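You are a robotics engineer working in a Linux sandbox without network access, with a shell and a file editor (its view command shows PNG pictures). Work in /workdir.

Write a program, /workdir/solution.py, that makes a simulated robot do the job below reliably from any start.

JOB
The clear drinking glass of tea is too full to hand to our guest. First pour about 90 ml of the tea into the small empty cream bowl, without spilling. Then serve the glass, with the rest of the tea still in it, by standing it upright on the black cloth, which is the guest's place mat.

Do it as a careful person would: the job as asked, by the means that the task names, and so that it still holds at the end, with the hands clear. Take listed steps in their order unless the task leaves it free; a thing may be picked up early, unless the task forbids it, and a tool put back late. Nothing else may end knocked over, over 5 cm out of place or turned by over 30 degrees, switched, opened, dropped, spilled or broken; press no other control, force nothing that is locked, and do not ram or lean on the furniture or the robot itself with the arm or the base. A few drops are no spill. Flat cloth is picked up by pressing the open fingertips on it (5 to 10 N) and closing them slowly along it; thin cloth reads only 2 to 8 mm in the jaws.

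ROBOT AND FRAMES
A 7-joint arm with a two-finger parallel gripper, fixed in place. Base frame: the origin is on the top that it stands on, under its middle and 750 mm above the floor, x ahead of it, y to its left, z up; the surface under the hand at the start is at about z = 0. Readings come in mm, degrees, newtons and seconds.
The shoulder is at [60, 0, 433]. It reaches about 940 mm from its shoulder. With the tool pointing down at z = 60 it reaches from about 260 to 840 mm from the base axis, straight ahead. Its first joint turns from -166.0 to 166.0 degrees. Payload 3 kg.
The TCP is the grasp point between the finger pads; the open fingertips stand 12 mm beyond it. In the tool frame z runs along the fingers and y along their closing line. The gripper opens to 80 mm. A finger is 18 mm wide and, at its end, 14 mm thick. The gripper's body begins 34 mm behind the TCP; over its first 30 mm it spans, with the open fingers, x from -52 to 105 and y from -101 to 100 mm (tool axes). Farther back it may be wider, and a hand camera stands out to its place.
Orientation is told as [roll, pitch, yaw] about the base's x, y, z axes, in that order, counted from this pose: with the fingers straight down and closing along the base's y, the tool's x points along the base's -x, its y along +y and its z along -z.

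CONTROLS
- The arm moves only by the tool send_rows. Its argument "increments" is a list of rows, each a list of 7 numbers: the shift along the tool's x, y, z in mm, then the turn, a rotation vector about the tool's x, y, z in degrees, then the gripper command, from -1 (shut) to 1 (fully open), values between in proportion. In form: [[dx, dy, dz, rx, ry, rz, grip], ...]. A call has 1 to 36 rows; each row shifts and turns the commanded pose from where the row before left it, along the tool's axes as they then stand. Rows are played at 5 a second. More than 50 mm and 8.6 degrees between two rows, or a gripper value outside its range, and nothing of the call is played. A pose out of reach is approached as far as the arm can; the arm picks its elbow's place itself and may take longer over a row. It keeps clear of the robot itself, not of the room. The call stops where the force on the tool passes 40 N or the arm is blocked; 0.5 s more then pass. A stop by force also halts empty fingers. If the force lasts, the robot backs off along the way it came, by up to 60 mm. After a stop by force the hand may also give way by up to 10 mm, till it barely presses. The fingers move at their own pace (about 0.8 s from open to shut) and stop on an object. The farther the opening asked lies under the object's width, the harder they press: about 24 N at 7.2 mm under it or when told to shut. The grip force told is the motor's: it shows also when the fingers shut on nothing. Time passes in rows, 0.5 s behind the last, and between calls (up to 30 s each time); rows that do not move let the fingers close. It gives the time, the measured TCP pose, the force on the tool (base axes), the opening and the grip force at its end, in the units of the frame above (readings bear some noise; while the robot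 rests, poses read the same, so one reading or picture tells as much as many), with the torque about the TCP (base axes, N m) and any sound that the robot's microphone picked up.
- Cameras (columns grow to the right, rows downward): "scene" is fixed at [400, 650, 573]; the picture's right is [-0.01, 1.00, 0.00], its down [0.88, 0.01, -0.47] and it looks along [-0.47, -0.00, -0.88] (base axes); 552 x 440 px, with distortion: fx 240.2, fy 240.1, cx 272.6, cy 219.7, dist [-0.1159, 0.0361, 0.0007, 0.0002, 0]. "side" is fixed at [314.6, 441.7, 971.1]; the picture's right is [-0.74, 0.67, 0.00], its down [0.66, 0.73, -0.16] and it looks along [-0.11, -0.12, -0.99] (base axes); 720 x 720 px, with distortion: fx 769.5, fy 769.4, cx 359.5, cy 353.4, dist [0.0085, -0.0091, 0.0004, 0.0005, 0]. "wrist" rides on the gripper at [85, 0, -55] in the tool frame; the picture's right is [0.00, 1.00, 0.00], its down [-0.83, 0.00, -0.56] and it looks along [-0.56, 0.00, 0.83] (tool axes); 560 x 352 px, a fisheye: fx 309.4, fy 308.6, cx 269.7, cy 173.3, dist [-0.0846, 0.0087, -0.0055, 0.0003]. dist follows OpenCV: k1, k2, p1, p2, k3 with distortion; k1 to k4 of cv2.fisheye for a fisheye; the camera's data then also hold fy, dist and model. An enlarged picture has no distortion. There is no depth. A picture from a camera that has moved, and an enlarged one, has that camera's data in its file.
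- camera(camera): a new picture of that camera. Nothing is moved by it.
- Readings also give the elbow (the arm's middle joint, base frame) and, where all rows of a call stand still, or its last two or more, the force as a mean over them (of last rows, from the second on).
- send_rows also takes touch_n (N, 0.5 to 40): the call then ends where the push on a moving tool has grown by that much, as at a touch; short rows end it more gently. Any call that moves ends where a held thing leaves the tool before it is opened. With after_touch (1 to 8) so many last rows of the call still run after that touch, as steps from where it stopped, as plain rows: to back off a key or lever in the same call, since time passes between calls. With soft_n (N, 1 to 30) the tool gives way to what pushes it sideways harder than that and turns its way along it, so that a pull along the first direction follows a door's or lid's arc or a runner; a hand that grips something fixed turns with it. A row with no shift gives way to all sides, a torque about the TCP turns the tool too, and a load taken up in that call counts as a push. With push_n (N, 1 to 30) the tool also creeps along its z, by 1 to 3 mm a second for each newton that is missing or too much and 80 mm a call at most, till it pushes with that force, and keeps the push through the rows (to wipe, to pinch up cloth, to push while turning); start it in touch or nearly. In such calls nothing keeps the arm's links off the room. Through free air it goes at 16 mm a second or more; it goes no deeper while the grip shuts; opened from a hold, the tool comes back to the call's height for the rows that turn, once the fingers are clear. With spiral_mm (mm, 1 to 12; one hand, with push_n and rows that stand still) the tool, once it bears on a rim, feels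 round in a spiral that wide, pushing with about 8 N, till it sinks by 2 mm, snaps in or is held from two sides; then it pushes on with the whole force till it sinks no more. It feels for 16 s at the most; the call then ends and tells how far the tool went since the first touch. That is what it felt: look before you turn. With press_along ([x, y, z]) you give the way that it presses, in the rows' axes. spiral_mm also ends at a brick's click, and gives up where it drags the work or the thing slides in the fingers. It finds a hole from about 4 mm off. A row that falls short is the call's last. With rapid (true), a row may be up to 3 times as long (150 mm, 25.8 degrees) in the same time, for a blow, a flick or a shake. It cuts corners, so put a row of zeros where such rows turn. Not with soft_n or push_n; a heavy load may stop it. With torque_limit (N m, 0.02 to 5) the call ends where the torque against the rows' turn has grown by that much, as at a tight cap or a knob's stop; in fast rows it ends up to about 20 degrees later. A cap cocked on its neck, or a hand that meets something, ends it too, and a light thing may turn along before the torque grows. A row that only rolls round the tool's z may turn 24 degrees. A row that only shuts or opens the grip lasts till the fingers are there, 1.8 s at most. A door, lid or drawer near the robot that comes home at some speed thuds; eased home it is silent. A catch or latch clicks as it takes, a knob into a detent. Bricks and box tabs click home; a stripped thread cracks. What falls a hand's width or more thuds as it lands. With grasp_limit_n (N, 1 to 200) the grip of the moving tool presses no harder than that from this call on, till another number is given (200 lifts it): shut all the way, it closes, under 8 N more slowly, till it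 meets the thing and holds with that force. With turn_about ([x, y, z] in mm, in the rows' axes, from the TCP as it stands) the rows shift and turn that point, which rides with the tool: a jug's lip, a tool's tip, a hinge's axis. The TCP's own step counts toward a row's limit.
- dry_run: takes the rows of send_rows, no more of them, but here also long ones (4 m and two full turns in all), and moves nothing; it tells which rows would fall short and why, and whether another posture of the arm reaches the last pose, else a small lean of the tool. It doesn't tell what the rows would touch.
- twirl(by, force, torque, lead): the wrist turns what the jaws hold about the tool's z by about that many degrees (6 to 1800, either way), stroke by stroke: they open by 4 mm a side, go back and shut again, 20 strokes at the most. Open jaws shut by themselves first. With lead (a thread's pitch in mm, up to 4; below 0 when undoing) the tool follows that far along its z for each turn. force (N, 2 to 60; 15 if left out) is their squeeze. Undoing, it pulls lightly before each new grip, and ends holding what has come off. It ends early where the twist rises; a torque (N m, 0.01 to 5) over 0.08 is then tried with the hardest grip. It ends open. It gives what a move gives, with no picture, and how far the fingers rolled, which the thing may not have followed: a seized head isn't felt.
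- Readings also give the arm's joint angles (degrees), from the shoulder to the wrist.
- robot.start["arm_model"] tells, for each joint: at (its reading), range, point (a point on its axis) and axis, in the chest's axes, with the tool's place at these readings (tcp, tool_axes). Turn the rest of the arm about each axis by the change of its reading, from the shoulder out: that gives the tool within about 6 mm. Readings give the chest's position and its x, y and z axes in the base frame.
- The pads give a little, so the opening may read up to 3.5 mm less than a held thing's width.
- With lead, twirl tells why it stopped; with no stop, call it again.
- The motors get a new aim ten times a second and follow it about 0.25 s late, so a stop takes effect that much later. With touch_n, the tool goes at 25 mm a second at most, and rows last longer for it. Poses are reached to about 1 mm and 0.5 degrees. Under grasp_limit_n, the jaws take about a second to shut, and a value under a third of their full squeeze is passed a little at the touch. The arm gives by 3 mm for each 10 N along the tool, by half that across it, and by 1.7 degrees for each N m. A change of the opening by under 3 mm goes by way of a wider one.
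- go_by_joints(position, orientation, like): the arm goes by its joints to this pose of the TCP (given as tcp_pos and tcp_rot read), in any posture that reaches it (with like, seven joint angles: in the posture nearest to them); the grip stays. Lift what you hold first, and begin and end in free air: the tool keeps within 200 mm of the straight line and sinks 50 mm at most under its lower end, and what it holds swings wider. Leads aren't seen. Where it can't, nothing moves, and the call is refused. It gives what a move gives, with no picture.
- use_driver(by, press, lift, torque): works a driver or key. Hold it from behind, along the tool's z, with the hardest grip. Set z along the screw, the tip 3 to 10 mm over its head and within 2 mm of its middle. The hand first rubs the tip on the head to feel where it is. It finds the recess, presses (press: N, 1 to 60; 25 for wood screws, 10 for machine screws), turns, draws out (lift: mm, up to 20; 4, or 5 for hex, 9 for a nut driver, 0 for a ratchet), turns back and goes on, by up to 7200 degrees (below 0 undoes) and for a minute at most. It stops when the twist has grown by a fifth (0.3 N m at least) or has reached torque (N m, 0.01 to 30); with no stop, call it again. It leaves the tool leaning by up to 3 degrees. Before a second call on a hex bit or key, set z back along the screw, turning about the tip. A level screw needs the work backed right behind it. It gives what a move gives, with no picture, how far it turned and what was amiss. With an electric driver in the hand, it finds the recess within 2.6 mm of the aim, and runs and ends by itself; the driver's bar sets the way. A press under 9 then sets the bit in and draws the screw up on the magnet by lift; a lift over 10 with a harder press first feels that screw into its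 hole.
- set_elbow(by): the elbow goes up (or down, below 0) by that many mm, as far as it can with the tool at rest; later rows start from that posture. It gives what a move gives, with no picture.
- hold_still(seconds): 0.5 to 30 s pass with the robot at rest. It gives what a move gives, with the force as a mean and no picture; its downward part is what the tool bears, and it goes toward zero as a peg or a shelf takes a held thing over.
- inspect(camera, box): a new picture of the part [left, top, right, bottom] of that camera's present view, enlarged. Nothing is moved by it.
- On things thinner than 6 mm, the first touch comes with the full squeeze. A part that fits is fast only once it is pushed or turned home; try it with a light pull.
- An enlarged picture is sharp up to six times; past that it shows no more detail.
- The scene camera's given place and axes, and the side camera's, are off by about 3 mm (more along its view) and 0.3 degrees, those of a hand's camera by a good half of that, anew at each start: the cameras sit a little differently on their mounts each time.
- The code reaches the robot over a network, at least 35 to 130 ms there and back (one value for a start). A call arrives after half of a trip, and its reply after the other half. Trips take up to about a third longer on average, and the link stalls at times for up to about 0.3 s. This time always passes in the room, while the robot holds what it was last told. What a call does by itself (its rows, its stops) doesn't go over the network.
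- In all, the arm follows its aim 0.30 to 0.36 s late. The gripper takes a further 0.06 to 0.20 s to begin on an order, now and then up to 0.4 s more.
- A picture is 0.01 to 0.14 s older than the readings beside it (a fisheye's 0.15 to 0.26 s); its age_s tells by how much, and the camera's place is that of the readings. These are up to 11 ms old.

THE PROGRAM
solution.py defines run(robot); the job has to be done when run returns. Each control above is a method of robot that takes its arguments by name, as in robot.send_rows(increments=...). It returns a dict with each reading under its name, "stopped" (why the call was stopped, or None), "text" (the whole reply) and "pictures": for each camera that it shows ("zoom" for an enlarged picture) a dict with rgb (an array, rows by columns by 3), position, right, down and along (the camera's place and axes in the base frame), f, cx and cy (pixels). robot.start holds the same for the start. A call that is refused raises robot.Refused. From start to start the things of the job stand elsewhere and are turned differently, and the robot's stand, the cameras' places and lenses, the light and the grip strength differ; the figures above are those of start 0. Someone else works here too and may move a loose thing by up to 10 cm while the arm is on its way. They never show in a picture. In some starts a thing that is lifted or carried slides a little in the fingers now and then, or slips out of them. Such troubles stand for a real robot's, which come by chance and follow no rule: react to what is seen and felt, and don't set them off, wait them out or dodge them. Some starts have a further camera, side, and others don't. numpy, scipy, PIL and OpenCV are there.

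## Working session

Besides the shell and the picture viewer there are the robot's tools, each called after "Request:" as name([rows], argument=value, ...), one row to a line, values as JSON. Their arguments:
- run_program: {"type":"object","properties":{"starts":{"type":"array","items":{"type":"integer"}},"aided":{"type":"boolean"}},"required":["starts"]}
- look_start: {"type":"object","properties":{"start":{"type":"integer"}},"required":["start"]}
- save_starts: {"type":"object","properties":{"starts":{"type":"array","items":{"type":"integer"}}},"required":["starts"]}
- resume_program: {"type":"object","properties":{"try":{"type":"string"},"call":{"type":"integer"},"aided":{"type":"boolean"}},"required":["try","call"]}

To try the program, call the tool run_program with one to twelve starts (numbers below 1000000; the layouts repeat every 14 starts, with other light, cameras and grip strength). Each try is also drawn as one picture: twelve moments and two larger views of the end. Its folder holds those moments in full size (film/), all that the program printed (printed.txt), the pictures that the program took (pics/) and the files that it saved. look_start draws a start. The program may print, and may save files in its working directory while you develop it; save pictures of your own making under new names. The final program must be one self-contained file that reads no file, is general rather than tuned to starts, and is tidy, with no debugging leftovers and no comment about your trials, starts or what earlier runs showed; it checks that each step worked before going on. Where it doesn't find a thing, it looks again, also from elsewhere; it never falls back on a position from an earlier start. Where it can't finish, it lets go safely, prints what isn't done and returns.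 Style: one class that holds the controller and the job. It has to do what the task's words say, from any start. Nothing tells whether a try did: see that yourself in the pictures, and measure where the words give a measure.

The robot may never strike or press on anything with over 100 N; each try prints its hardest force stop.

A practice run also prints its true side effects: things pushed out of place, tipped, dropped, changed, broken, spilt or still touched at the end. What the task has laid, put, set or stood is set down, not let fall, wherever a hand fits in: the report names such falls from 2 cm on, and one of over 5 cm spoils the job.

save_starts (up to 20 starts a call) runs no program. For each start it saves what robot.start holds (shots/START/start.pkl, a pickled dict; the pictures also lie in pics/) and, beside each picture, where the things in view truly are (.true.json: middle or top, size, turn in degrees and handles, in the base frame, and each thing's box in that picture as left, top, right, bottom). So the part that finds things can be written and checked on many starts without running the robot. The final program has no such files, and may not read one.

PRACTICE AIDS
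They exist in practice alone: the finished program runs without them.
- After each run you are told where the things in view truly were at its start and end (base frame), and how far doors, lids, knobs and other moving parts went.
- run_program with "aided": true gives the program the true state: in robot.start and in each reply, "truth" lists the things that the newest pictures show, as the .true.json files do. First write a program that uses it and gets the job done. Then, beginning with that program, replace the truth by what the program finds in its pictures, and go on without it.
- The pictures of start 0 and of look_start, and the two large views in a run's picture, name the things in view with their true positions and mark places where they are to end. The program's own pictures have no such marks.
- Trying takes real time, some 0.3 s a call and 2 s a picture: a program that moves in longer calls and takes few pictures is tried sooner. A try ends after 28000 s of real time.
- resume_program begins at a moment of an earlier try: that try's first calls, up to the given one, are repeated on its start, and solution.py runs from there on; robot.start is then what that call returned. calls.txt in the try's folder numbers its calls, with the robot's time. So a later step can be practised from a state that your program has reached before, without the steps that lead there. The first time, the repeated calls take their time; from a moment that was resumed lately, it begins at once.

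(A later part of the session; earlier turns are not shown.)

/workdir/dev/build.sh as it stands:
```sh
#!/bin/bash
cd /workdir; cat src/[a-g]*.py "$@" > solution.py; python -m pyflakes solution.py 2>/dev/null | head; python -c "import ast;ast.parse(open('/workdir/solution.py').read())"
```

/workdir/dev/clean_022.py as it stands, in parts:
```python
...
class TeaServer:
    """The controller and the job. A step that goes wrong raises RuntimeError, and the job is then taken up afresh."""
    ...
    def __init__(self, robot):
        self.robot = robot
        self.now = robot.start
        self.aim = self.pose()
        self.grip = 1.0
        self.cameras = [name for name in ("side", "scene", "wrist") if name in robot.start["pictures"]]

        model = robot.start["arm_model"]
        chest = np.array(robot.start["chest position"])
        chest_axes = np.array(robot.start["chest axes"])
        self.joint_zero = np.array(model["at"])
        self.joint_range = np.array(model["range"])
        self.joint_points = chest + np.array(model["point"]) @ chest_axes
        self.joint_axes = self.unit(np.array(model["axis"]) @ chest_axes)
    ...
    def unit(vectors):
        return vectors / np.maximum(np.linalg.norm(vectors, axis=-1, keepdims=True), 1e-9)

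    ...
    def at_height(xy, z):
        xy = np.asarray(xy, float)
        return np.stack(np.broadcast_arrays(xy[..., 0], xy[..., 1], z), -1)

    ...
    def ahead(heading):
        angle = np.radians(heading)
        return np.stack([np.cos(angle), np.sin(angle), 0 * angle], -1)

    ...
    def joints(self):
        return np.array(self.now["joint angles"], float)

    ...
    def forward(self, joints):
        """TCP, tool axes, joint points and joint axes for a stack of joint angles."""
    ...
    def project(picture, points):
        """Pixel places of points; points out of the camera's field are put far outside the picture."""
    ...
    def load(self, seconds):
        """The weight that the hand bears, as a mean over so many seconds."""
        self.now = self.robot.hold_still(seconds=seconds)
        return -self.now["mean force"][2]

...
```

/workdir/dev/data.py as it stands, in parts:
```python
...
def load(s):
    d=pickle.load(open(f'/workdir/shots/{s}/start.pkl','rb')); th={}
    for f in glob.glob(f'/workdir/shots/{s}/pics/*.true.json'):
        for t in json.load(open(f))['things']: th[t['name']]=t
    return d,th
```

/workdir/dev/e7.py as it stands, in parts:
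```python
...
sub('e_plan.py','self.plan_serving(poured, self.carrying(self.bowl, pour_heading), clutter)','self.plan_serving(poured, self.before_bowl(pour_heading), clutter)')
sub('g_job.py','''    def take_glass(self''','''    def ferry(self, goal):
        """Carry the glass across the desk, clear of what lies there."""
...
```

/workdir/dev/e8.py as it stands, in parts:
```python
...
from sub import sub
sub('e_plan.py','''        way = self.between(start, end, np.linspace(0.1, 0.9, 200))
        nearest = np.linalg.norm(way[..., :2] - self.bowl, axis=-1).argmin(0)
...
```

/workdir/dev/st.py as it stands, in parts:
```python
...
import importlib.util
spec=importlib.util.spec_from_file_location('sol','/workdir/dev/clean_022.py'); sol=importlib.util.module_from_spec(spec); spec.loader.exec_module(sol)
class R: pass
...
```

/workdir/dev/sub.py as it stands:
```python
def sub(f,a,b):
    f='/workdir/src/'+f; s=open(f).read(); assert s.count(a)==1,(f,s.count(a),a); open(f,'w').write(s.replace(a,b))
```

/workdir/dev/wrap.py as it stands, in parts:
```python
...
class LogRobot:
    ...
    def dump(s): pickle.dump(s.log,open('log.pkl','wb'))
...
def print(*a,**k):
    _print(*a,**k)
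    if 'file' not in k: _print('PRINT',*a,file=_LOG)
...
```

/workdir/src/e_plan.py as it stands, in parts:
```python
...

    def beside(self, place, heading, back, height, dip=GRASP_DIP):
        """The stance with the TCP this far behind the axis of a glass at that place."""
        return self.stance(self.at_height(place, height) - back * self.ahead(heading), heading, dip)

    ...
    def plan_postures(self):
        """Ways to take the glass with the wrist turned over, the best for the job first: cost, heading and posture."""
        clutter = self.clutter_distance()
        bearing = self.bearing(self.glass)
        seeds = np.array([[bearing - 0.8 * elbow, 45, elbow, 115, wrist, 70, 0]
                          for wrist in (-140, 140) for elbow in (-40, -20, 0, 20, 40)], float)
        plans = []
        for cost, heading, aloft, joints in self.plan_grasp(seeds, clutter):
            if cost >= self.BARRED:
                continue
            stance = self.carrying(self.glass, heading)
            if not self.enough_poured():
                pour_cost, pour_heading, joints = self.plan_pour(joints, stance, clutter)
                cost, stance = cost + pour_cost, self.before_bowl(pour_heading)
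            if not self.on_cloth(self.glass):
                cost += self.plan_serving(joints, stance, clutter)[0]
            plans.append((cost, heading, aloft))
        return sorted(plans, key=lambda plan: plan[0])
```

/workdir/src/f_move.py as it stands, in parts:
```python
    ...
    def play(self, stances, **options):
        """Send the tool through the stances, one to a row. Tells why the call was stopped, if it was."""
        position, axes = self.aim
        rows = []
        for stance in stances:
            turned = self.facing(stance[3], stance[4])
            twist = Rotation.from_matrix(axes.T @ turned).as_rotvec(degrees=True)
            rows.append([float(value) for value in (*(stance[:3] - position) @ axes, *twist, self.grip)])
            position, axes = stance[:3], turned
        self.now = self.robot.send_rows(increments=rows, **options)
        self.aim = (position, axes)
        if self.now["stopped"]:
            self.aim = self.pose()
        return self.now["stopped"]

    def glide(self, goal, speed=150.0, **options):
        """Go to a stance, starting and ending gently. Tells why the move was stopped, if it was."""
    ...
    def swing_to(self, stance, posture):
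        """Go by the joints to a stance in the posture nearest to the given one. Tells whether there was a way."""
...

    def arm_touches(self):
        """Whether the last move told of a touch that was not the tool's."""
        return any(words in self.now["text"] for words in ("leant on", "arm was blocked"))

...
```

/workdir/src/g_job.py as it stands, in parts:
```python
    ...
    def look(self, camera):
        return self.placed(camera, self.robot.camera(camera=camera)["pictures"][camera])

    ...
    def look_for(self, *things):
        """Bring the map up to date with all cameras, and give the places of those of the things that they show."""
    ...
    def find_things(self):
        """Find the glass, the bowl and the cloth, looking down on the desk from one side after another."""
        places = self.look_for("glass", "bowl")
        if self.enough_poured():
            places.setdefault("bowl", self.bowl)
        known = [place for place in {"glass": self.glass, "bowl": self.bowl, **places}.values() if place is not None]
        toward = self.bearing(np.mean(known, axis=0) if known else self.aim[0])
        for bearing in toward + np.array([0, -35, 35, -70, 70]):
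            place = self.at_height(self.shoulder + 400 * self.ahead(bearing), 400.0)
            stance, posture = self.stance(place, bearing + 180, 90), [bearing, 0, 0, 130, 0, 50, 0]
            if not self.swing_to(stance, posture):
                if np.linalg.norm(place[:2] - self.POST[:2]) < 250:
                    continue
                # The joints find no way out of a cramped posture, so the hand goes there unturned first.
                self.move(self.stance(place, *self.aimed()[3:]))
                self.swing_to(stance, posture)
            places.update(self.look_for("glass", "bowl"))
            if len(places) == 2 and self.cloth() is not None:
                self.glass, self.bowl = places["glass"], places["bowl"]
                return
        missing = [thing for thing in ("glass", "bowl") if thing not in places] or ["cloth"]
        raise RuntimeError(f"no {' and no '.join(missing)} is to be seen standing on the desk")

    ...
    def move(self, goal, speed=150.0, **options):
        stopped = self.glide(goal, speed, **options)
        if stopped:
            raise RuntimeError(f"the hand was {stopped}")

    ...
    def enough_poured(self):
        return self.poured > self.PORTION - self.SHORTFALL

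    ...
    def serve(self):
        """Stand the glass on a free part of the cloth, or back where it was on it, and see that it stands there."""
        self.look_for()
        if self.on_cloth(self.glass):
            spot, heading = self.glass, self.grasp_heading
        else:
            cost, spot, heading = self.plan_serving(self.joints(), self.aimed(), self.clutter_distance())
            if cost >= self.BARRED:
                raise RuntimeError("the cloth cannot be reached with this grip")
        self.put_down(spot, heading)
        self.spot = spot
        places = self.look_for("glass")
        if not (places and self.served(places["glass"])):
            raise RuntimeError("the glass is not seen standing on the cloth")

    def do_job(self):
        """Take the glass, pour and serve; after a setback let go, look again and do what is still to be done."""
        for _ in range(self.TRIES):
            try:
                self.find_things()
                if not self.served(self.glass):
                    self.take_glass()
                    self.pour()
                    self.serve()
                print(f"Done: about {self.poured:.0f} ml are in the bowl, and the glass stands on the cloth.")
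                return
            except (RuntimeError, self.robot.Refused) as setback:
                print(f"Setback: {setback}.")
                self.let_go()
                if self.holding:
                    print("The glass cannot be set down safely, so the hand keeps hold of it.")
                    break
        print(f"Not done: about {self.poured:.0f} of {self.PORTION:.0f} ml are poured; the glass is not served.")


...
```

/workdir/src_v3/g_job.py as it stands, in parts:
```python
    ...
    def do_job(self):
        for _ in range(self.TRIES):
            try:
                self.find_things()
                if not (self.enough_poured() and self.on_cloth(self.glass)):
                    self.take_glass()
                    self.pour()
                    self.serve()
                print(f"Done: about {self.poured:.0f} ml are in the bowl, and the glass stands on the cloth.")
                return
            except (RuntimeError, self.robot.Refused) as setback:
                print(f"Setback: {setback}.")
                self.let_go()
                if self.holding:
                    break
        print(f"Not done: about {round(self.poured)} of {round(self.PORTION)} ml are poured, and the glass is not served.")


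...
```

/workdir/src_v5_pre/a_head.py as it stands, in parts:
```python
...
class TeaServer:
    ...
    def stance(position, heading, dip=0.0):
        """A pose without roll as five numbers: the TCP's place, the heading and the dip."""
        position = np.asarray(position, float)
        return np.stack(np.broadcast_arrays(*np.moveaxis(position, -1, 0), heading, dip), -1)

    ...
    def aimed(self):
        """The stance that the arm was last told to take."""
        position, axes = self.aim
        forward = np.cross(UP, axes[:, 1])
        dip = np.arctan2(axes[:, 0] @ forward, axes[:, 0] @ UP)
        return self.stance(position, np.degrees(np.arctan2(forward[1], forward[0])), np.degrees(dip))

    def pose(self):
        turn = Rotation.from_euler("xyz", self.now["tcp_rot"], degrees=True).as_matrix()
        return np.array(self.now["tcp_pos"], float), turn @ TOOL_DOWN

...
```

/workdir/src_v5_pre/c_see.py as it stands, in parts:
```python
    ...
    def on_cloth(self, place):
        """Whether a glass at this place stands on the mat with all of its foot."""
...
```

Request:
run_program(starts=[1407], aided=true)

```text
start 1407: the program ran to its end; ended at 11 s after 9 calls; force stops 0; side effects: none; picture: runs/028_start1407/film.png
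truly, at the start (base frame, mm): brush water glass middle [306.0, 675.0, 46.0], turned 47.0 degrees; brush bowl middle [306.0, 399.0, 23.0], turned -139.0 degrees; work cloth middle [86.0, 535.0, 1.0]; rosy sticker pack middle [-161.0, 388.0, 39.0], turned 0.0 degrees; landscape sticker pack middle [-168.0, 386.0, 38.0], turned 0.0 degrees; pebble sticker pack middle [-162.0, 370.0, 33.0], turned 0.0 degrees; checked sticker pack middle [-174.0, 330.0, 27.0], turned 0.0 degrees; bunny sticker pack middle [-188.0, 353.0, 34.0], turned 0.0 degrees; posy sticker pack middle [-187.0, 334.0, 28.0], turned 0.0 degrees; star sticker book middle [-179.0, 336.0, 25.0], turned 0.0 degrees; thank-you sticker pack middle [-203.0, 372.0, 38.0], turned 0.0 degrees; rosebud sticker pack middle [-190.0, 326.0, 27.0], turned 0.0 degrees; sprig sticker pack middle [-194.0, 330.0, 26.0], turned 0.0 degrees; tulip sticker pack middle [-194.0, 324.0, 26.0], turned 0.0 degrees; bunny sticker book middle [-179.0, 392.0, 29.0], turned 0.0 degrees; flower sticker pack middle [-209.0, 369.0, 36.0], turned 0.0 degrees
truly, at the end (base frame, mm): brush water glass middle [306.0, 675.0, 46.0], turned 47.0 degrees; brush bowl middle [306.0, 399.0, 23.0], turned -139.0 degrees; work cloth middle [86.0, 535.0, 1.0]; wide garden washi tape middle [-223.0, 578.0, 88.0], turned 25.0 degrees; wide cloud washi tape middle [-194.0, 601.0, 79.0], turned 63.0 degrees; wide candy washi tape middle [-280.0, 554.0, 76.0], turned 27.0 degrees; wide heart washi tape middle [-244.0, 573.0, 72.0], turned 42.0 degrees; wide sprig washi tape middle [-281.0, 586.0, 68.0], turned 61.0 degrees; blossom washi tape middle [-234.0, 485.0, 83.0], turned 53.0 degrees; wide stripe washi tape middle [-309.0, 630.0,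 75.0], turned 56.0 degrees; narrow plain washi tape middle [-242.0, 603.0, 63.0], turned 22.0 degrees; dahlia washi tape middle [-265.0, 505.0, 73.0], turned 71.0 degrees; rose washi tape middle [-244.0, 621.0, 61.0], turned 14.0 degrees; marble washi tape middle [-320.0, 593.0, 67.0], turned -31.0 degrees; berry washi tape middle [-244.0, 537.0, 62.0], turned 50.0 degrees; meadow washi tape middle [-291.0, 496.0, 73.0], turned -73.0 degrees
start [-88.9, 324.0, 277.4] [48.0, -49.0, 75.0, 158.0, 60.0, 57.0, 73.0] [-151.0, -111.0, 656.0] []
out440 [-123.4, 400.2, 350.0] [32.0, -59.0, 75.0, 140.0, 59.0, 75.0, 72.0] [-203.0, -69.0, 614.0] []
aim [-123.7, 399.8, 350.0]
out520 [-156.9, 472.8, 349.4] [17.0, -62.0, 83.0, 125.0, 63.0, 80.0, 73.0] [-226.0, 0.0, 588.0] []
aim [-157.1, 472.5, 350.0]
swing65 False [-156.9, 472.8, 349.4] [17.0, -62.0, 83.0, 125.0, 63.0, 80.0, 73.0] [-226.0, 0.0, 588.0] []
swing30 False [-156.9, 472.8, 349.4] [17.0, -62.0, 83.0, 125.0, 63.0, 80.0, 73.0] [-226.0, 0.0, 588.0] []
swing100 False [-156.9, 472.8, 349.4] [17.0, -62.0, 83.0, 125.0, 63.0, 80.0, 73.0] [-226.0, 0.0, 588.0] []
far [-209.1, 586.9, 360.8] [-8.0, -86.0, 76.0, 96.0, 85.0, 103.0, 76.0] [-242.0, 122.0, 475.0] ["out of reach, approached as far as the arm can: row 10 (row 10: the arm would meet the robot's body; short by 26.0 mm and 0.0 degrees)"]
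None
zero [-208.9, 586.9, 360.8] [-7.0, -86.0, 76.0, 96.0, 85.0, 103.0, 76.0] [-242.0, 122.0, 475.0] []
back20 [-229.1, 586.4, 361.5] [-7.0, -85.0, 78.0, 93.0, 84.0, 102.0, 78.0] [-239.0, 120.0, 481.0] []
back20 [-248.6, 586.1, 361.7] [-7.0, -84.0, 78.0, 91.0, 84.0, 102.0, 81.0] [-241.0, 118.0, 482.0] []
```

View /workdir/runs/028_start1407/film.png

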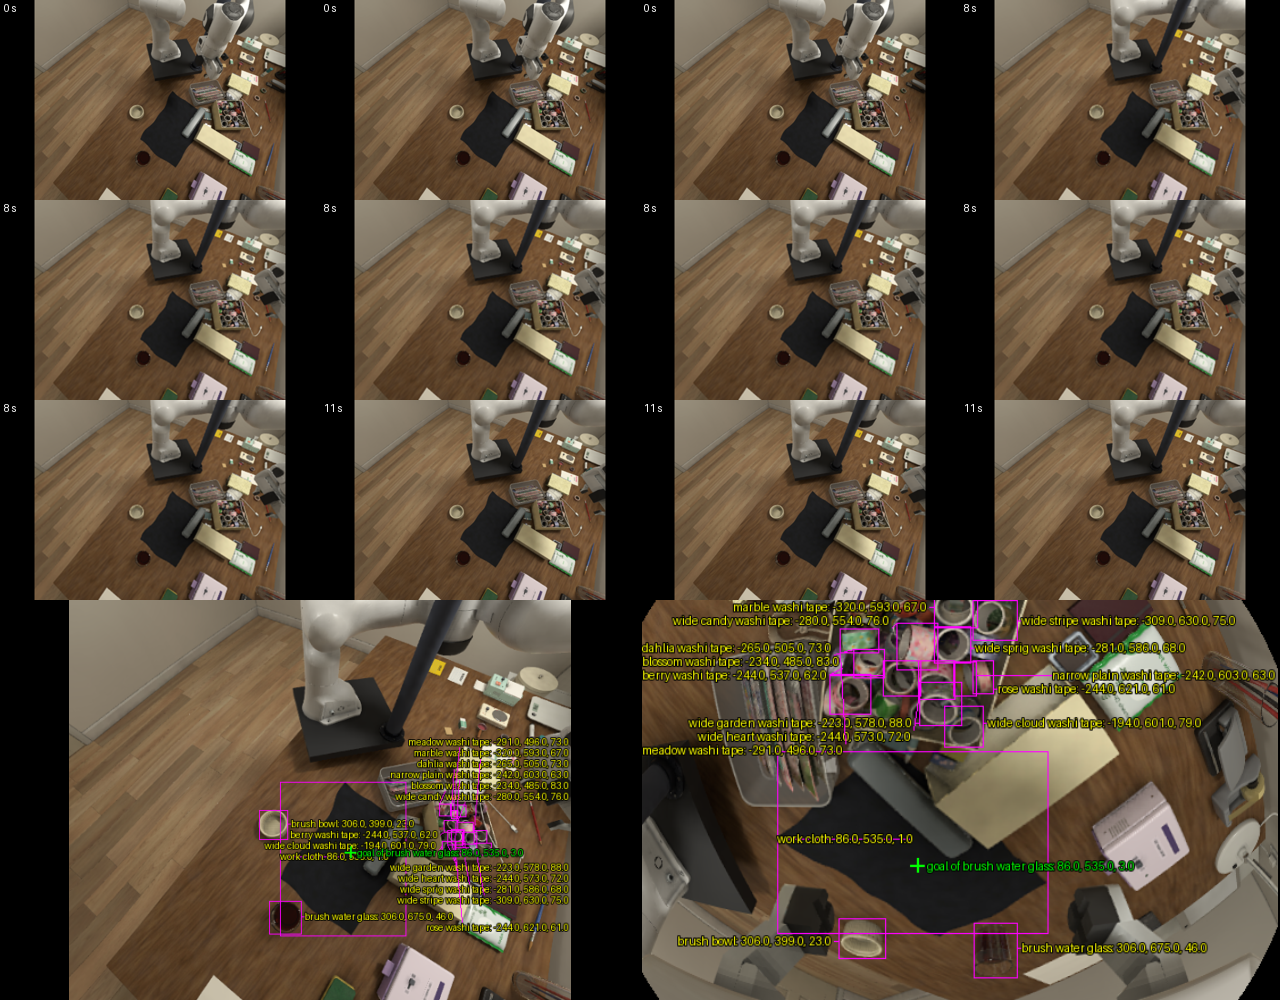

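```bash
cd /workdir && ls runs/028_start1407 runs/028_start1407/film | head -40; cat > dev/post.py <<'E'
import pickle,sys,glob,numpy as np,cv2
import importlib.util
spec=importlib.util.spec_from_file_location('sol','/workdir/dev/clean_022.py'); sol=importlib.util.module_from_spec(spec); spec.loader.exec_module(sol)
class R: pass
tiles=[]
for s in map(int,sys.argv[1:]):
    r=R(); r.start=pickle.load(open(f'/workdir/shots/{s}/start.pkl','rb')); t=sol.TeaServer(r)
    tcp,tool,pts,ax=t.forward(t.joints()); print(s,np.round(pts).tolist())
    for cam in ('scene','side'):
        if cam not in r.start['pictures']: continue
        p=r.start['pictures'][cam]; im=p['rgb'][...,::-1].copy()
        for z in range(100,1001,100):
            u=t.project(p,np.array([*t.POST[:2],z],float))
            if abs(u).max()<2000: cv2.circle(im,tuple(int(v) for v in u),3,(0,255,0),-1); cv2.putText(im,str(z),(int(u[0])+5,int(u[1])),0,0.35,(0,255,255))
        im=cv2.resize(im,(int(im.shape[1]*440/im.shape[0]),440)); im=cv2.copyMakeBorder(im,0,0,0,max(0,560-im.shape[1]),0)[:,:560]; cv2.putText(im,f'{s} {cam}',(5,15),0,0.5,(255,255,255)); tiles.append(im)
while len(tiles)%3: tiles.append(tiles[0]*0)
cv2.imwrite('/workdir/dev/m.png',np.vstack([np.hstack(tiles[i:i+3]) for i in range(0,len(tiles),3)]))
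E
python dev/post.py 1407 2051 0
```

```text
runs/028_start1407:
calls.txt
film
film.png
pics
printed.txt
solution.py

runs/028_start1407/film:
00_0s.png
01_0s.png
02_0s.png
03_8s.png
04_8s.png
05_8s.png
06_8s.png
07_8s.png
08_8s.png
09_11s.png
10_11s.png
11_11s.png
1407 [[60.0, -0.0, 433.0], [60.0, -0.0, 433.0], [-101.0, -176.0, 641.0], [-150.0, -111.0, 657.0], [-115.0, 240.0, 484.0], [-115.0, 240.0, 484.0], [-89.0, 324.0, 377.0]]
2051 [[60.0, -0.0, 433.0], [60.0, -0.0, 433.0], [1.0, -107.0, 725.0], [-19.0, -31.0, 748.0], [-38.0, 322.0, 577.0], [-38.0, 322.0, 577.0], [-37.0, 410.0, 470.0]]
0 [[60.0, 0.0, 433.0], [60.0, 0.0, 433.0], [59.0, 63.0, 743.0], [64.0, 144.0, 726.0], [90.0, 456.0, 490.0], [90.0, 456.0, 490.0], [98.0, 544.0, 383.0]]
```

View /workdir/dev/m.png

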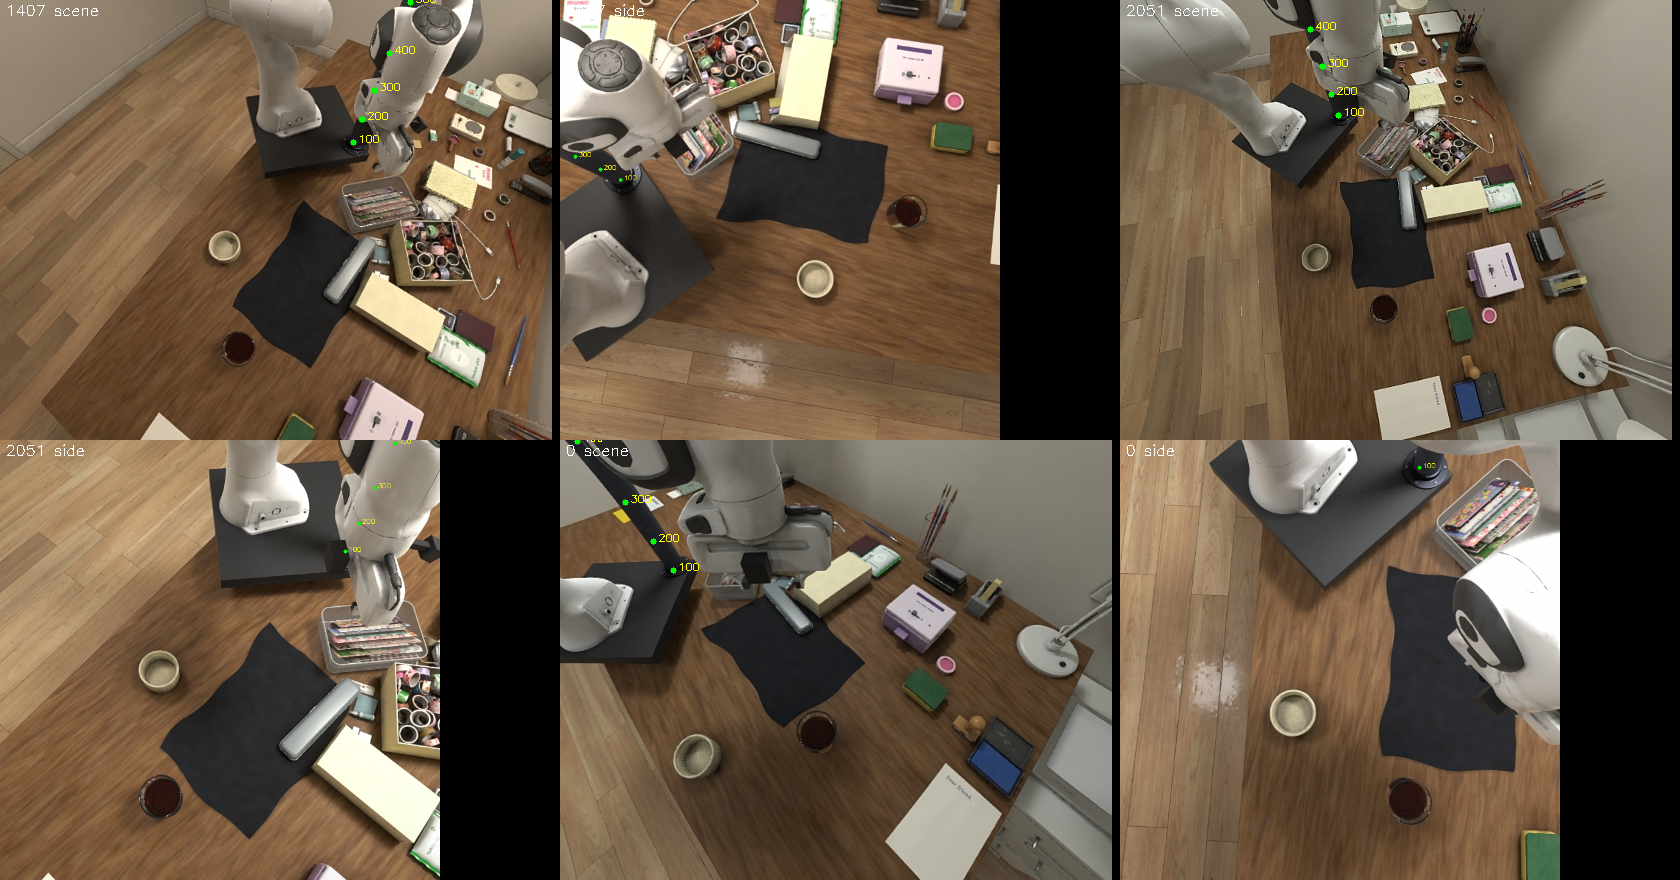

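```bash
cd /workdir && ls runs/028_start1407/pics; python - <<'E'
import pickle,sys,glob,numpy as np,cv2
import importlib.util
spec=importlib.util.spec_from_file_location('sol','/workdir/dev/clean_022.py'); sol=importlib.util.module_from_spec(spec); spec.loader.exec_module(sol)
class R: pass
r=R(); r.start=pickle.load(open('shots/1407/start.pkl','rb')); t=sol.TeaServer(r)
p=r.start['pictures']['scene']
tiles=[]
for f,q in (('runs/028_start1407/film/00_0s.png',t.joints()),('runs/028_start1407/film/11_11s.png',np.array([-7.0, -84.0, 78.0, 91.0, 84.0, 102.0, 81.0]))):
    im=cv2.imread(f); print(im.shape); k=3
    im=cv2.resize(im,None,fx=k,fy=k,interpolation=cv2.INTER_CUBIC)
    for z in range(100,1001,100):
        u=t.project(p,np.array([*t.POST[:2],z],float))*k
        if abs(u).max()<4000: cv2.circle(im,tuple(int(v) for v in u),4,(0,255,0),-1); cv2.putText(im,str(z),(int(u[0])+5,int(u[1])),0,0.5,(0,255,255))
    pts=t.forward(q)[2]; print(pts.round().tolist())
    for a in pts:
        u=t.project(p,a)*k
        if abs(u).max()<4000: cv2.circle(im,tuple(int(v) for v in u),5,(0,0,255),-1)
    tiles.append(im[:650,650:1656])
cv2.imwrite('dev/m.png',np.hstack(tiles))
E
```

```text
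000_scene.json
000_scene.png
000_side.json
000_side.png
000_wrist.json
000_wrist.png
(400, 640, 3)
[[60.0, -0.0, 433.0], [60.0, -0.0, 433.0], [-101.0, -176.0, 641.0], [-150.0, -111.0, 657.0], [-115.0, 240.0, 484.0], [-115.0, 240.0, 484.0], [-89.0, 324.0, 377.0]]
(400, 640, 3)
[[60.0, -0.0, 433.0], [60.0, -0.0, 433.0], [-252.0, 38.0, 466.0], [-240.0, 118.0, 483.0], [-261.0, 500.0, 571.0], [-261.0, 500.0, 571.0], [-247.0, 587.0, 464.0]]
```

View /workdir/dev/m.png

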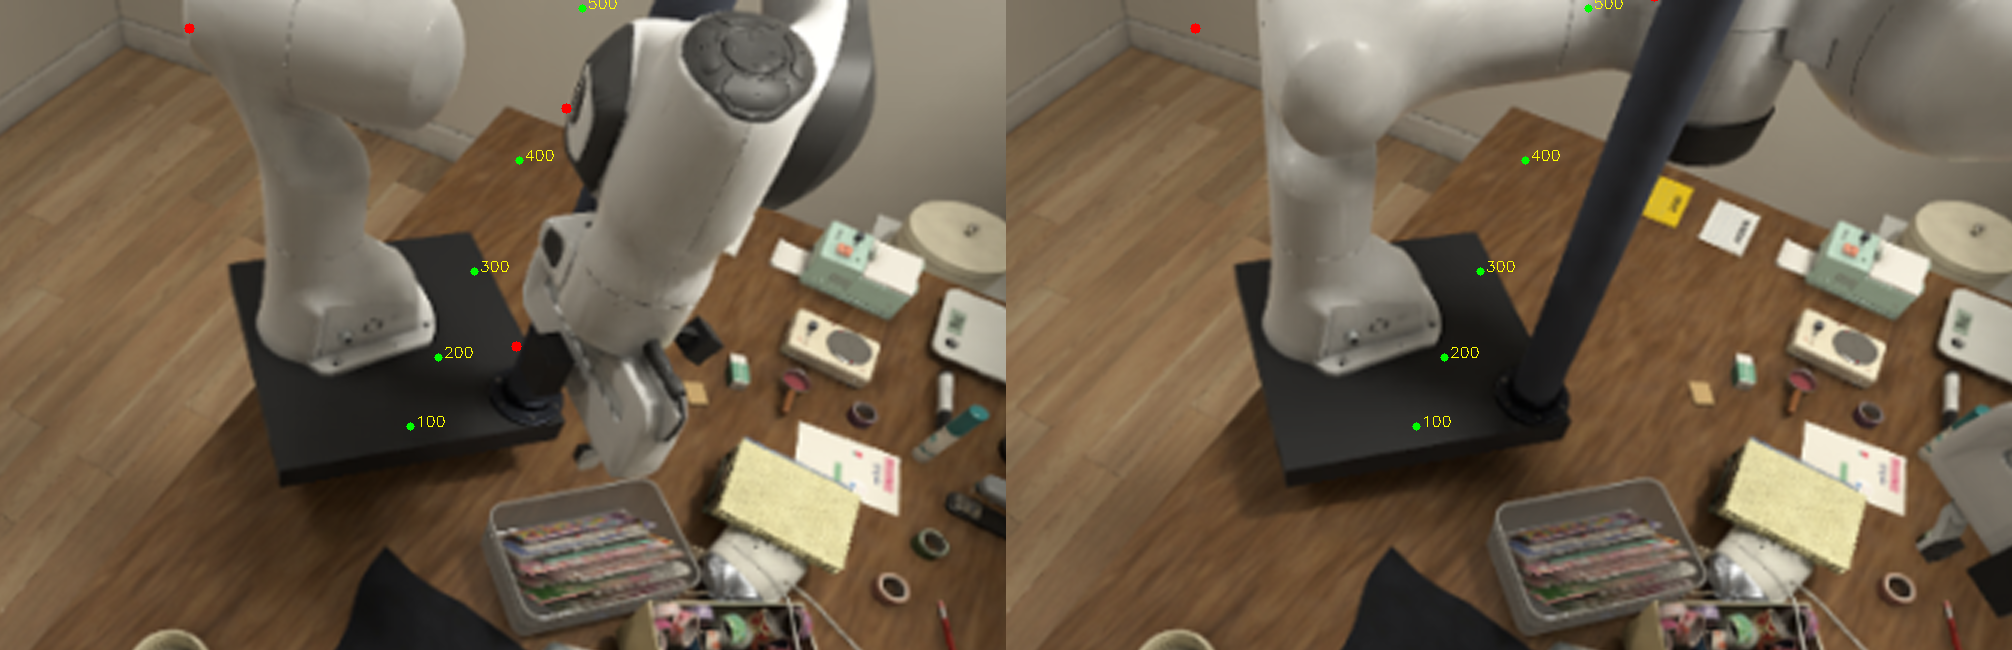

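```bash
cd /workdir && cat > dev/exp_mast.py <<'E'


def run(robot):
    import pickle
    t=TeaServer(robot)
    out=[]
    for pos,head,dip,like in (((330,420,600),208,20,[50,0,0,110,0,30,0]),((330,420,700),208,-15,[50,0,0,110,0,30,0]),((-50,650,600),258,-10,[100,0,0,110,0,30,0])):
        ok=t.swing_to(t.stance(np.array(pos,float),head,dip),like)
        print(ok,t.now['tcp_pos'],t.joints().round().tolist())
        if ok: out.append(t.look('wrist'))
    pickle.dump(out,open('mast.pkl','wb'))
E
dev/build.sh dev/exp_mast.py
```

```text
(no output)
```

Request:
run_program(starts=[0], aided=true)

```text
start 0: the program ran to its end; ended at 4 s after 4 calls; force stops 0; side effects: none; picture: runs/029_start0/film.png
truly, at the start (base frame, mm): brush water glass middle [302.0, 616.0, 46.0], turned 122.0 degrees; brush bowl middle [354.0, 350.0, 23.0], turned 77.0 degrees; work cloth middle [51.0, 500.0, 1.0]; pen case lid middle [-81.0, 500.0, 22.0], turned to -0.0 degrees (shut 0.0, open 115.0); pen case middle [-81.0, 500.0, 7.0], turned 45.0 degrees; eraser middle [-148.0, 543.0, 7.0], turned 63.0 degrees; open-fronted desk box middle [-164.0, 640.0, 32.0], turned 44.0 degrees; mini memo pad middle [-166.0, 559.0, 6.0], turned 63.0 degrees; resin lamp switch middle [-4.0, 858.0, 77.0], slid to 0.0 (shut 0.0, open 12.0); mini glue bottle middle [-173.0, 503.0, 11.0], turned -21.0 degrees; memo block middle [-188.0, 483.0, 3.0], turned -29.0 degrees; memo flag pack middle [-189.0, 435.0, 1.0], turned -26.0 degrees; resin lamp drawer middle [-1.0, 864.0, 19.0], slid to 0.0 (shut 0.0, open 105.0); rosy sticker pack middle [-196.0, 353.0, 39.0], turned 0.0 degrees; landscape sticker pack middle [-203.0, 351.0, 38.0], turned 0.0 degrees; sponge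 middle [188.0, 873.0, 16.0]
truly, at the end (base frame, mm): brush water glass middle [302.0, 616.0, 46.0], turned 122.0 degrees; brush bowl middle [354.0, 350.0, 23.0], turned 77.0 degrees; work cloth middle [51.0, 500.0, 1.0]
truly, parts that move: pen case lid turns from 0 (shut) to 115 (open) degrees: -0 at the start, -0 to -0 on the way, -0 at the end; resin lamp switch slides from 0 (shut) to 12 (open) mm: 0 at the start, 0 to 0 on the way, 0 at the end; resin lamp drawer slides from 0 (shut) to 105 (open) mm: 0 at the start, 0 to 0 on the way, 0 at the end
True [329.8, 419.8, 600.4] [20.0, 42.0, 46.0, 56.0, 26.0, 147.0, 60.0]
False [329.8, 419.8, 600.4] [20.0, 42.0, 46.0, 56.0, 26.0, 147.0, 60.0]
False [329.8, 419.8, 600.4] [20.0, 42.0, 46.0, 56.0, 26.0, 147.0, 60.0]
```

```bash
cd /workdir && python - <<'E'
import pickle,sys,glob,numpy as np,cv2
import importlib.util
spec=importlib.util.spec_from_file_location('sol','/workdir/dev/clean_022.py'); sol=importlib.util.module_from_spec(spec); spec.loader.exec_module(sol)
T=sol.TeaServer
p=pickle.load(open('runs/029_start0/mast.pkl','rb'))[0]; k=2
im=cv2.resize(p['rgb'][...,::-1],None,fx=k,fy=k,interpolation=cv2.INTER_CUBIC)
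for z in range(100,1301,100):
    u=T.project(p,np.array([*T.POST[:2],z],float))*k
    if abs(u).max()<4000: cv2.circle(im,tuple(int(v) for v in u),3,(0,255,0),-1); cv2.putText(im,str(z),(int(u[0])+25,int(u[1])),0,0.5,(0,255,255))
cv2.imwrite('dev/m.png',im)
E
```

```text
(no output)
```

View /workdir/dev/m.png

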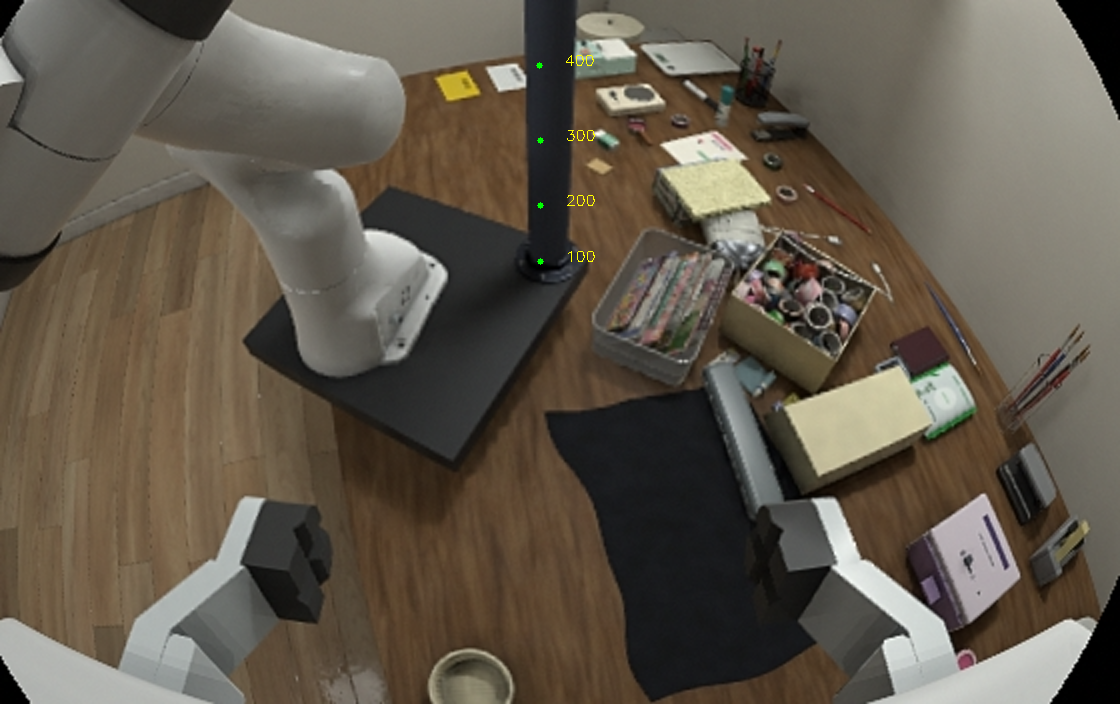

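```bash
cd /workdir && cat > dev/exp_mast.py <<'E'


def run(robot):
    import pickle
    t=TeaServer(robot)
    out=[]
    t.swing_to(t.stance(np.array((330,420,600),float),208,20),[50,0,0,110,0,30,0])
    for z,dip in ((700,0),(850,-25),(950,-45)):
        t.glide(t.stance(np.array((250,380,z),float),208,dip))
        print(t.now['tcp_pos'],t.joints().round().tolist(),'out of reach' in t.now['text'])
        t.aim=t.pose()
        out.append(t.look('wrist'))
    pickle.dump(out,open('mast.pkl','wb'))
E
dev/build.sh dev/exp_mast.py
```

```text
(no output)
```

Request:
run_program(starts=[0], aided=true)

```text
start 0: the program ran to its end; ended at 10 s after 7 calls; force stops 0; side effects: none; picture: runs/030_start0/film.png
truly, at the start (base frame, mm): brush water glass middle [302.0, 616.0, 46.0], turned 122.0 degrees; brush bowl middle [354.0, 350.0, 23.0], turned 77.0 degrees; work cloth middle [51.0, 500.0, 1.0]; pen case lid middle [-81.0, 500.0, 22.0], turned to -0.0 degrees (shut 0.0, open 115.0); pen case middle [-81.0, 500.0, 7.0], turned 45.0 degrees; eraser middle [-148.0, 543.0, 7.0], turned 63.0 degrees; open-fronted desk box middle [-164.0, 640.0, 32.0], turned 44.0 degrees; mini memo pad middle [-166.0, 559.0, 6.0], turned 63.0 degrees; resin lamp switch middle [-4.0, 858.0, 77.0], slid to 0.0 (shut 0.0, open 12.0); mini glue bottle middle [-173.0, 503.0, 11.0], turned -21.0 degrees; memo block middle [-188.0, 483.0, 3.0], turned -29.0 degrees; memo flag pack middle [-189.0, 435.0, 1.0], turned -26.0 degrees; resin lamp drawer middle [-1.0, 864.0, 19.0], slid to 0.0 (shut 0.0, open 105.0); rosy sticker pack middle [-196.0, 353.0, 39.0], turned 0.0 degrees; landscape sticker pack middle [-203.0, 351.0, 38.0], turned 0.0 degrees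; sponge middle [188.0, 873.0, 16.0]
truly, at the end (base frame, mm): brush water glass middle [302.0, 616.0, 46.0], turned 122.0 degrees; brush bowl middle [354.0, 350.0, 23.0], turned 77.0 degrees; work cloth middle [51.0, 500.0, 1.0]
truly, parts that move: pen case lid turns from 0 (shut) to 115 (open) degrees: -0 at the start, -0 to -0 on the way, -0 at the end; resin lamp switch slides from 0 (shut) to 12 (open) mm: 0 at the start, 0 to 0 on the way, 0 at the end; resin lamp drawer slides from 0 (shut) to 105 (open) mm: 0 at the start, 0 to 0 on the way, 0 at the end
[247.4, 382.2, 699.4] [10.0, 26.0, 47.0, 79.0, 58.0, 151.0, 75.0] False
[253.5, 379.2, 850.6] [0.0, 21.0, 57.0, 87.0, 106.0, 147.0, 114.0] False
[249.3, 378.1, 924.2] [-17.0, 51.0, 105.0, 94.0, 88.0, 108.0, 119.0] True
```

```bash
cd /workdir && python - <<'E'
import pickle,sys,glob,numpy as np,cv2
import importlib.util
spec=importlib.util.spec_from_file_location('sol','/workdir/dev/clean_022.py'); sol=importlib.util.module_from_spec(spec); spec.loader.exec_module(sol)
T=sol.TeaServer; tiles=[]
for p in pickle.load(open(sorted(glob.glob('runs/*_start0/mast.pkl'))[-1],'rb')):
    k=1
    im=cv2.resize(p['rgb'][...,::-1],None,fx=k,fy=k,interpolation=cv2.INTER_CUBIC)
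    for z in range(100,1501,100):
        u=T.project(p,np.array([*T.POST[:2],z],float))*k
        if abs(u).max()<4000: cv2.circle(im,tuple(int(v) for v in u),2,(0,255,0),-1); cv2.putText(im,str(z),(int(u[0])+25,int(u[1])),0,0.4,(0,255,255))
    tiles.append(im)
cv2.imwrite('dev/m.png',np.hstack(tiles))
E
```

```text
(no output)
```

View /workdir/dev/m.png

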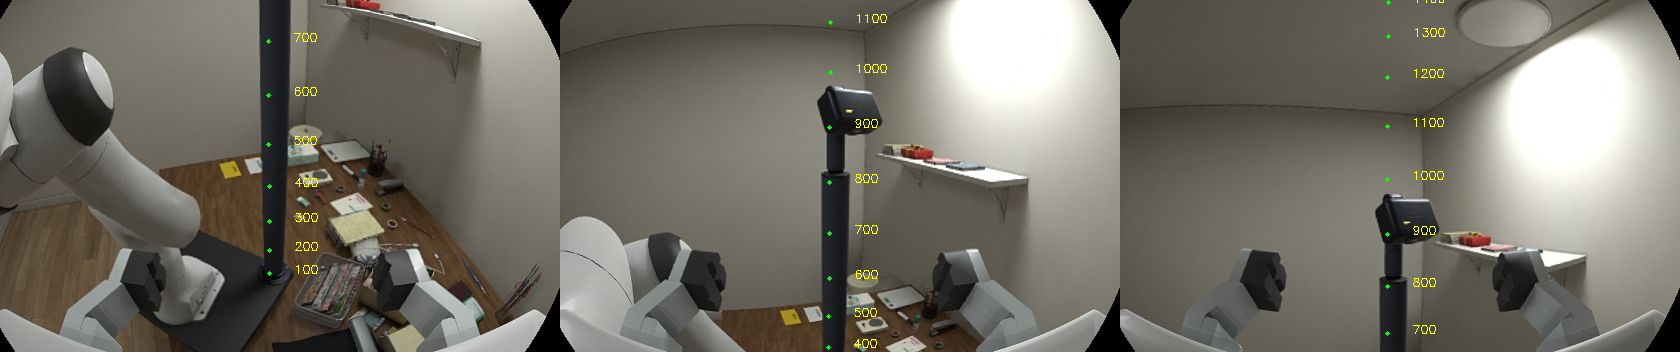

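```bash
cd /workdir && python - <<'E'
import pickle,sys,glob,numpy as np
import importlib.util
spec=importlib.util.spec_from_file_location('sol','/workdir/dev/clean_022.py'); sol=importlib.util.module_from_spec(spec); spec.loader.exec_module(sol)
class R: pass
rows=[]
for p in glob.glob('/workdir/shots/*/start.pkl'):
    s=int(p.split('/')[-2]); r=R(); r.start=pickle.load(open(p,'rb')); t=sol.TeaServer(r)
    e,w=t.forward(t.joints())[2][3:5,:2]; a=t.unit(w-e); o=np.array(t.POST[:2])-e
    rows.append((round(a[0]*o[1]-a[1]*o[0]),round(a@o),s))
print(sorted(rows)[:12])
E
python - <<'E'
import sys; sys.path.insert(0,'/workdir/dev')
from sub import sub
sub('f_move.py','''        self.aim = (position, axes)
        if self.now["stopped"]:
            self.aim = self.pose()
        return self.now["stopped"]
''','''        stopped = self.now["stopped"] or ("stopped at the end of its reach" if "out of reach" in self.now["text"] else None)
        self.aim = self.pose() if stopped else (position, axes)
        return stopped
''')
E
cat > dev/exp_cramp.py <<'E'


def run(robot):
    t=TeaServer(robot)
    def show(tag):
        extra=[l for l in t.now['text'].split('\n') if l and l.split(':')[0] not in('t','tcp_pos','tcp_rot','wrist_force','moment','width','grip_force','joint angles','elbow','chest position','chest axes','mean force',"joints allow a turn about the tool's z of")]
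        print(tag,t.now['tcp_pos'],np.round(t.joints()).tolist(),np.round(t.now['elbow']).tolist(),extra)
    show('start')
    def over(b,r,z): return t.stance(t.at_height(t.shoulder+r*t.ahead(b),z),b+180,90)
    for w in ((130,520,400),(175,480,450),(190,130,700),(90,130,700)):
        print(t.glide(over(*w))); show(str(w))
    for bearing in (65,30,100):
        ok=t.swing_to(over(bearing,400,400),[bearing,0,0,130,0,50,0]); show(f'swing{bearing} {ok}')
        if ok: break
E
dev/build.sh dev/exp_cramp.py
```

```text
[(-143, -270, 2001), (-128, -313, 83), (-62, -221, 55), (-19, -217, 13), (35, 271, 1407), (86, -312, 97), (113, 103, 9), (115, 165, 2083), (119, 160, 23), (121, 174, 25), (123, 159, 50), (123, 184, 38)]
```

Request:
run_program(starts=[1407], aided=true)

```text
start 1407: the program ran to its end; ended at 26 s after 5 calls; force stops 0; side effects: none; picture: runs/031_start1407/film.png
truly, at the start (base frame, mm): brush water glass middle [306.0, 675.0, 46.0], turned 47.0 degrees; brush bowl middle [306.0, 399.0, 23.0], turned -139.0 degrees; work cloth middle [86.0, 535.0, 1.0]; rosy sticker pack middle [-161.0, 388.0, 39.0], turned 0.0 degrees; landscape sticker pack middle [-168.0, 386.0, 38.0], turned 0.0 degrees; pebble sticker pack middle [-162.0, 370.0, 33.0], turned 0.0 degrees; checked sticker pack middle [-174.0, 330.0, 27.0], turned 0.0 degrees; bunny sticker pack middle [-188.0, 353.0, 34.0], turned 0.0 degrees; posy sticker pack middle [-187.0, 334.0, 28.0], turned 0.0 degrees; star sticker book middle [-179.0, 336.0, 25.0], turned 0.0 degrees; thank-you sticker pack middle [-203.0, 372.0, 38.0], turned 0.0 degrees; rosebud sticker pack middle [-190.0, 326.0, 27.0], turned 0.0 degrees; sprig sticker pack middle [-194.0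, 330.0, 26.0], turned 0.0 degrees; tulip sticker pack middle [-194.0, 324.0, 26.0], turned 0.0 degrees; bunny sticker book middle [-179.0, 392.0, 29.0], turned 0.0 degrees; flower sticker pack middle [-209.0, 369.0, 36.0], turned 0.0 degrees
truly, at the end (base frame, mm): brush water glass middle [306.0, 675.0, 46.0], turned 47.0 degrees; brush bowl middle [306.0, 399.0, 23.0], turned -139.0 degrees; work cloth middle [86.0, 535.0, 1.0]
start [-88.9, 324.0, 277.4] [48.0, -49.0, 75.0, 158.0, 60.0, 57.0, 73.0] [-151.0, -111.0, 656.0] []
None
(130, 520, 400) [-274.4, 399.1, 400.3] [39.0, -38.0, 82.0, 124.0, 41.0, 69.0, -29.0] [-136.0, -52.0, 689.0] []
None
(175, 480, 450) [-418.5, 41.5, 450.1] [91.0, -48.0, 68.0, 126.0, 44.0, 79.0, -34.0] [-11.0, -212.0, 669.0] []
None
(190, 130, 700) [-68.4, -22.7, 699.6] [125.0, -71.0, 12.0, 123.0, 15.0, 128.0, -51.0] [203.0, -236.0, 611.0] []
None
(90, 130, 700) [59.0, 130.3, 700.6] [82.0, -64.0, 2.0, 124.0, 2.0, 120.0, -6.0] [26.0, -247.0, 641.0] []
swing65 True [229.1, 362.9, 399.9] [64.0, -24.0, 1.0, 148.0, 1.0, 56.0, -0.0] [39.0, -44.0, 755.0] []
```

```bash
cd /workdir && python - <<'E'
import sys; sys.path.insert(0,'/workdir/dev')
from sub import sub
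sub('f_move.py','''        stopped = self.now["stopped"] or ("stopped at the end of its reach" if "out of reach" in self.now["text"] else None)
''','''        stopped = self.now["stopped"]
        if not stopped and "out of reach" in self.now["text"]:
            stopped = "stopped at the end of its reach"
''')
sub('f_move.py','''    def arm_touches(self):
''','''    def unhook(self):
        """If the forearm reaches round the far side of the stand's post, draw the arm back and pass the post folded."""
        elbow, wrist = self.forward(self.joints())[2][3:5, :2]
        forearm, post = self.unit(wrist - elbow), self.POST[:2] - elbow
        if 0 < forearm @ post < 450 and forearm @ [post[1], -post[0]] < 80:
            for bearing, reach, height in ((130, 520, 400), (175, 480, 450), (190, 130, 700), (90, 130, 700)):
                self.move(self.overhead(bearing, reach, height))

    def arm_touches(self):
''')
sub('e_plan.py','''    def beside(self, place''','''    def overhead(self, bearing, reach, height):
        """The stance with the tool pointing down, so far from the shoulder, and the camera on the inner side."""
        return self.stance(self.at_height(self.shoulder + reach * self.ahead(bearing), height), bearing + 180, 90)

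    def beside(self, place''')
sub('g_job.py','''            place = self.at_height(self.shoulder + 400 * self.ahead(bearing), 400.0)
            stance, posture = self.stance(place, bearing + 180, 90), [bearing, 0, 0, 130, 0, 50, 0]
            if not self.swing_to(stance, posture):
                if np.linalg.norm(place[:2] - self.POST[:2]) < 250:
                    continue
                # The joints find no way out of a cramped posture, so the hand goes there unturned first.
                self.move(self.stance(place, *self.aimed()[3:]))
                self.swing_to(stance, posture)
            places.update(self.look_for("glass", "bowl"))
''','''            if self.swing_to(self.overhead(bearing, 400, 400), [bearing, 0, 0, 130, 0, 50, 0]):
                places.update(self.look_for("glass", "bowl"))
''')
sub('g_job.py','''        if self.on_cloth(self.glass):
            spot, heading''','''        if self.on_cloth(self.glass) and np.linalg.norm(self.aimed()[:2] - self.glass) < 30:
            spot, heading''')
sub('g_job.py','''        """Stand the glass on a free part of the cloth, or back where it was on it, and see that it stands there."""''',
 '''        """Stand the glass on a free part of the cloth, or straight back if just lifted off it, and see it stand."""''')
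sub('e_plan.py','''            if not self.on_cloth(self.glass):
''','''            if not (self.enough_poured() and self.on_cloth(self.glass)):
''')
sub('g_job.py','''            try:
                self.find_things()
''','''            try:
                self.unhook()
                self.find_things()
''')
E
sed -n '/def find_things/,/raise RuntimeError/p' src/g_job.py; dev/build.sh dev/wrap.py; awk 'length>120' src/*.py
```

```text
    def find_things(self):
        """Find the glass, the bowl and the cloth, looking down on the desk from one side after another."""
        places = self.look_for("glass", "bowl")
        if self.enough_poured():
            places.setdefault("bowl", self.bowl)
        known = [place for place in {"glass": self.glass, "bowl": self.bowl, **places}.values() if place is not None]
        toward = self.bearing(np.mean(known, axis=0) if known else self.aim[0])
        for bearing in toward + np.array([0, -35, 35, -70, 70]):
            if self.swing_to(self.overhead(bearing, 400, 400), [bearing, 0, 0, 130, 0, 50, 0]):
                places.update(self.look_for("glass", "bowl"))
            if len(places) == 2 and self.cloth() is not None:
                self.glass, self.bowl = places["glass"], places["bowl"]
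                return
        missing = [thing for thing in ("glass", "bowl") if thing not in places] or ["cloth"]
        raise RuntimeError(f"no {' and no '.join(missing)} is to be seen standing on the desk")
```

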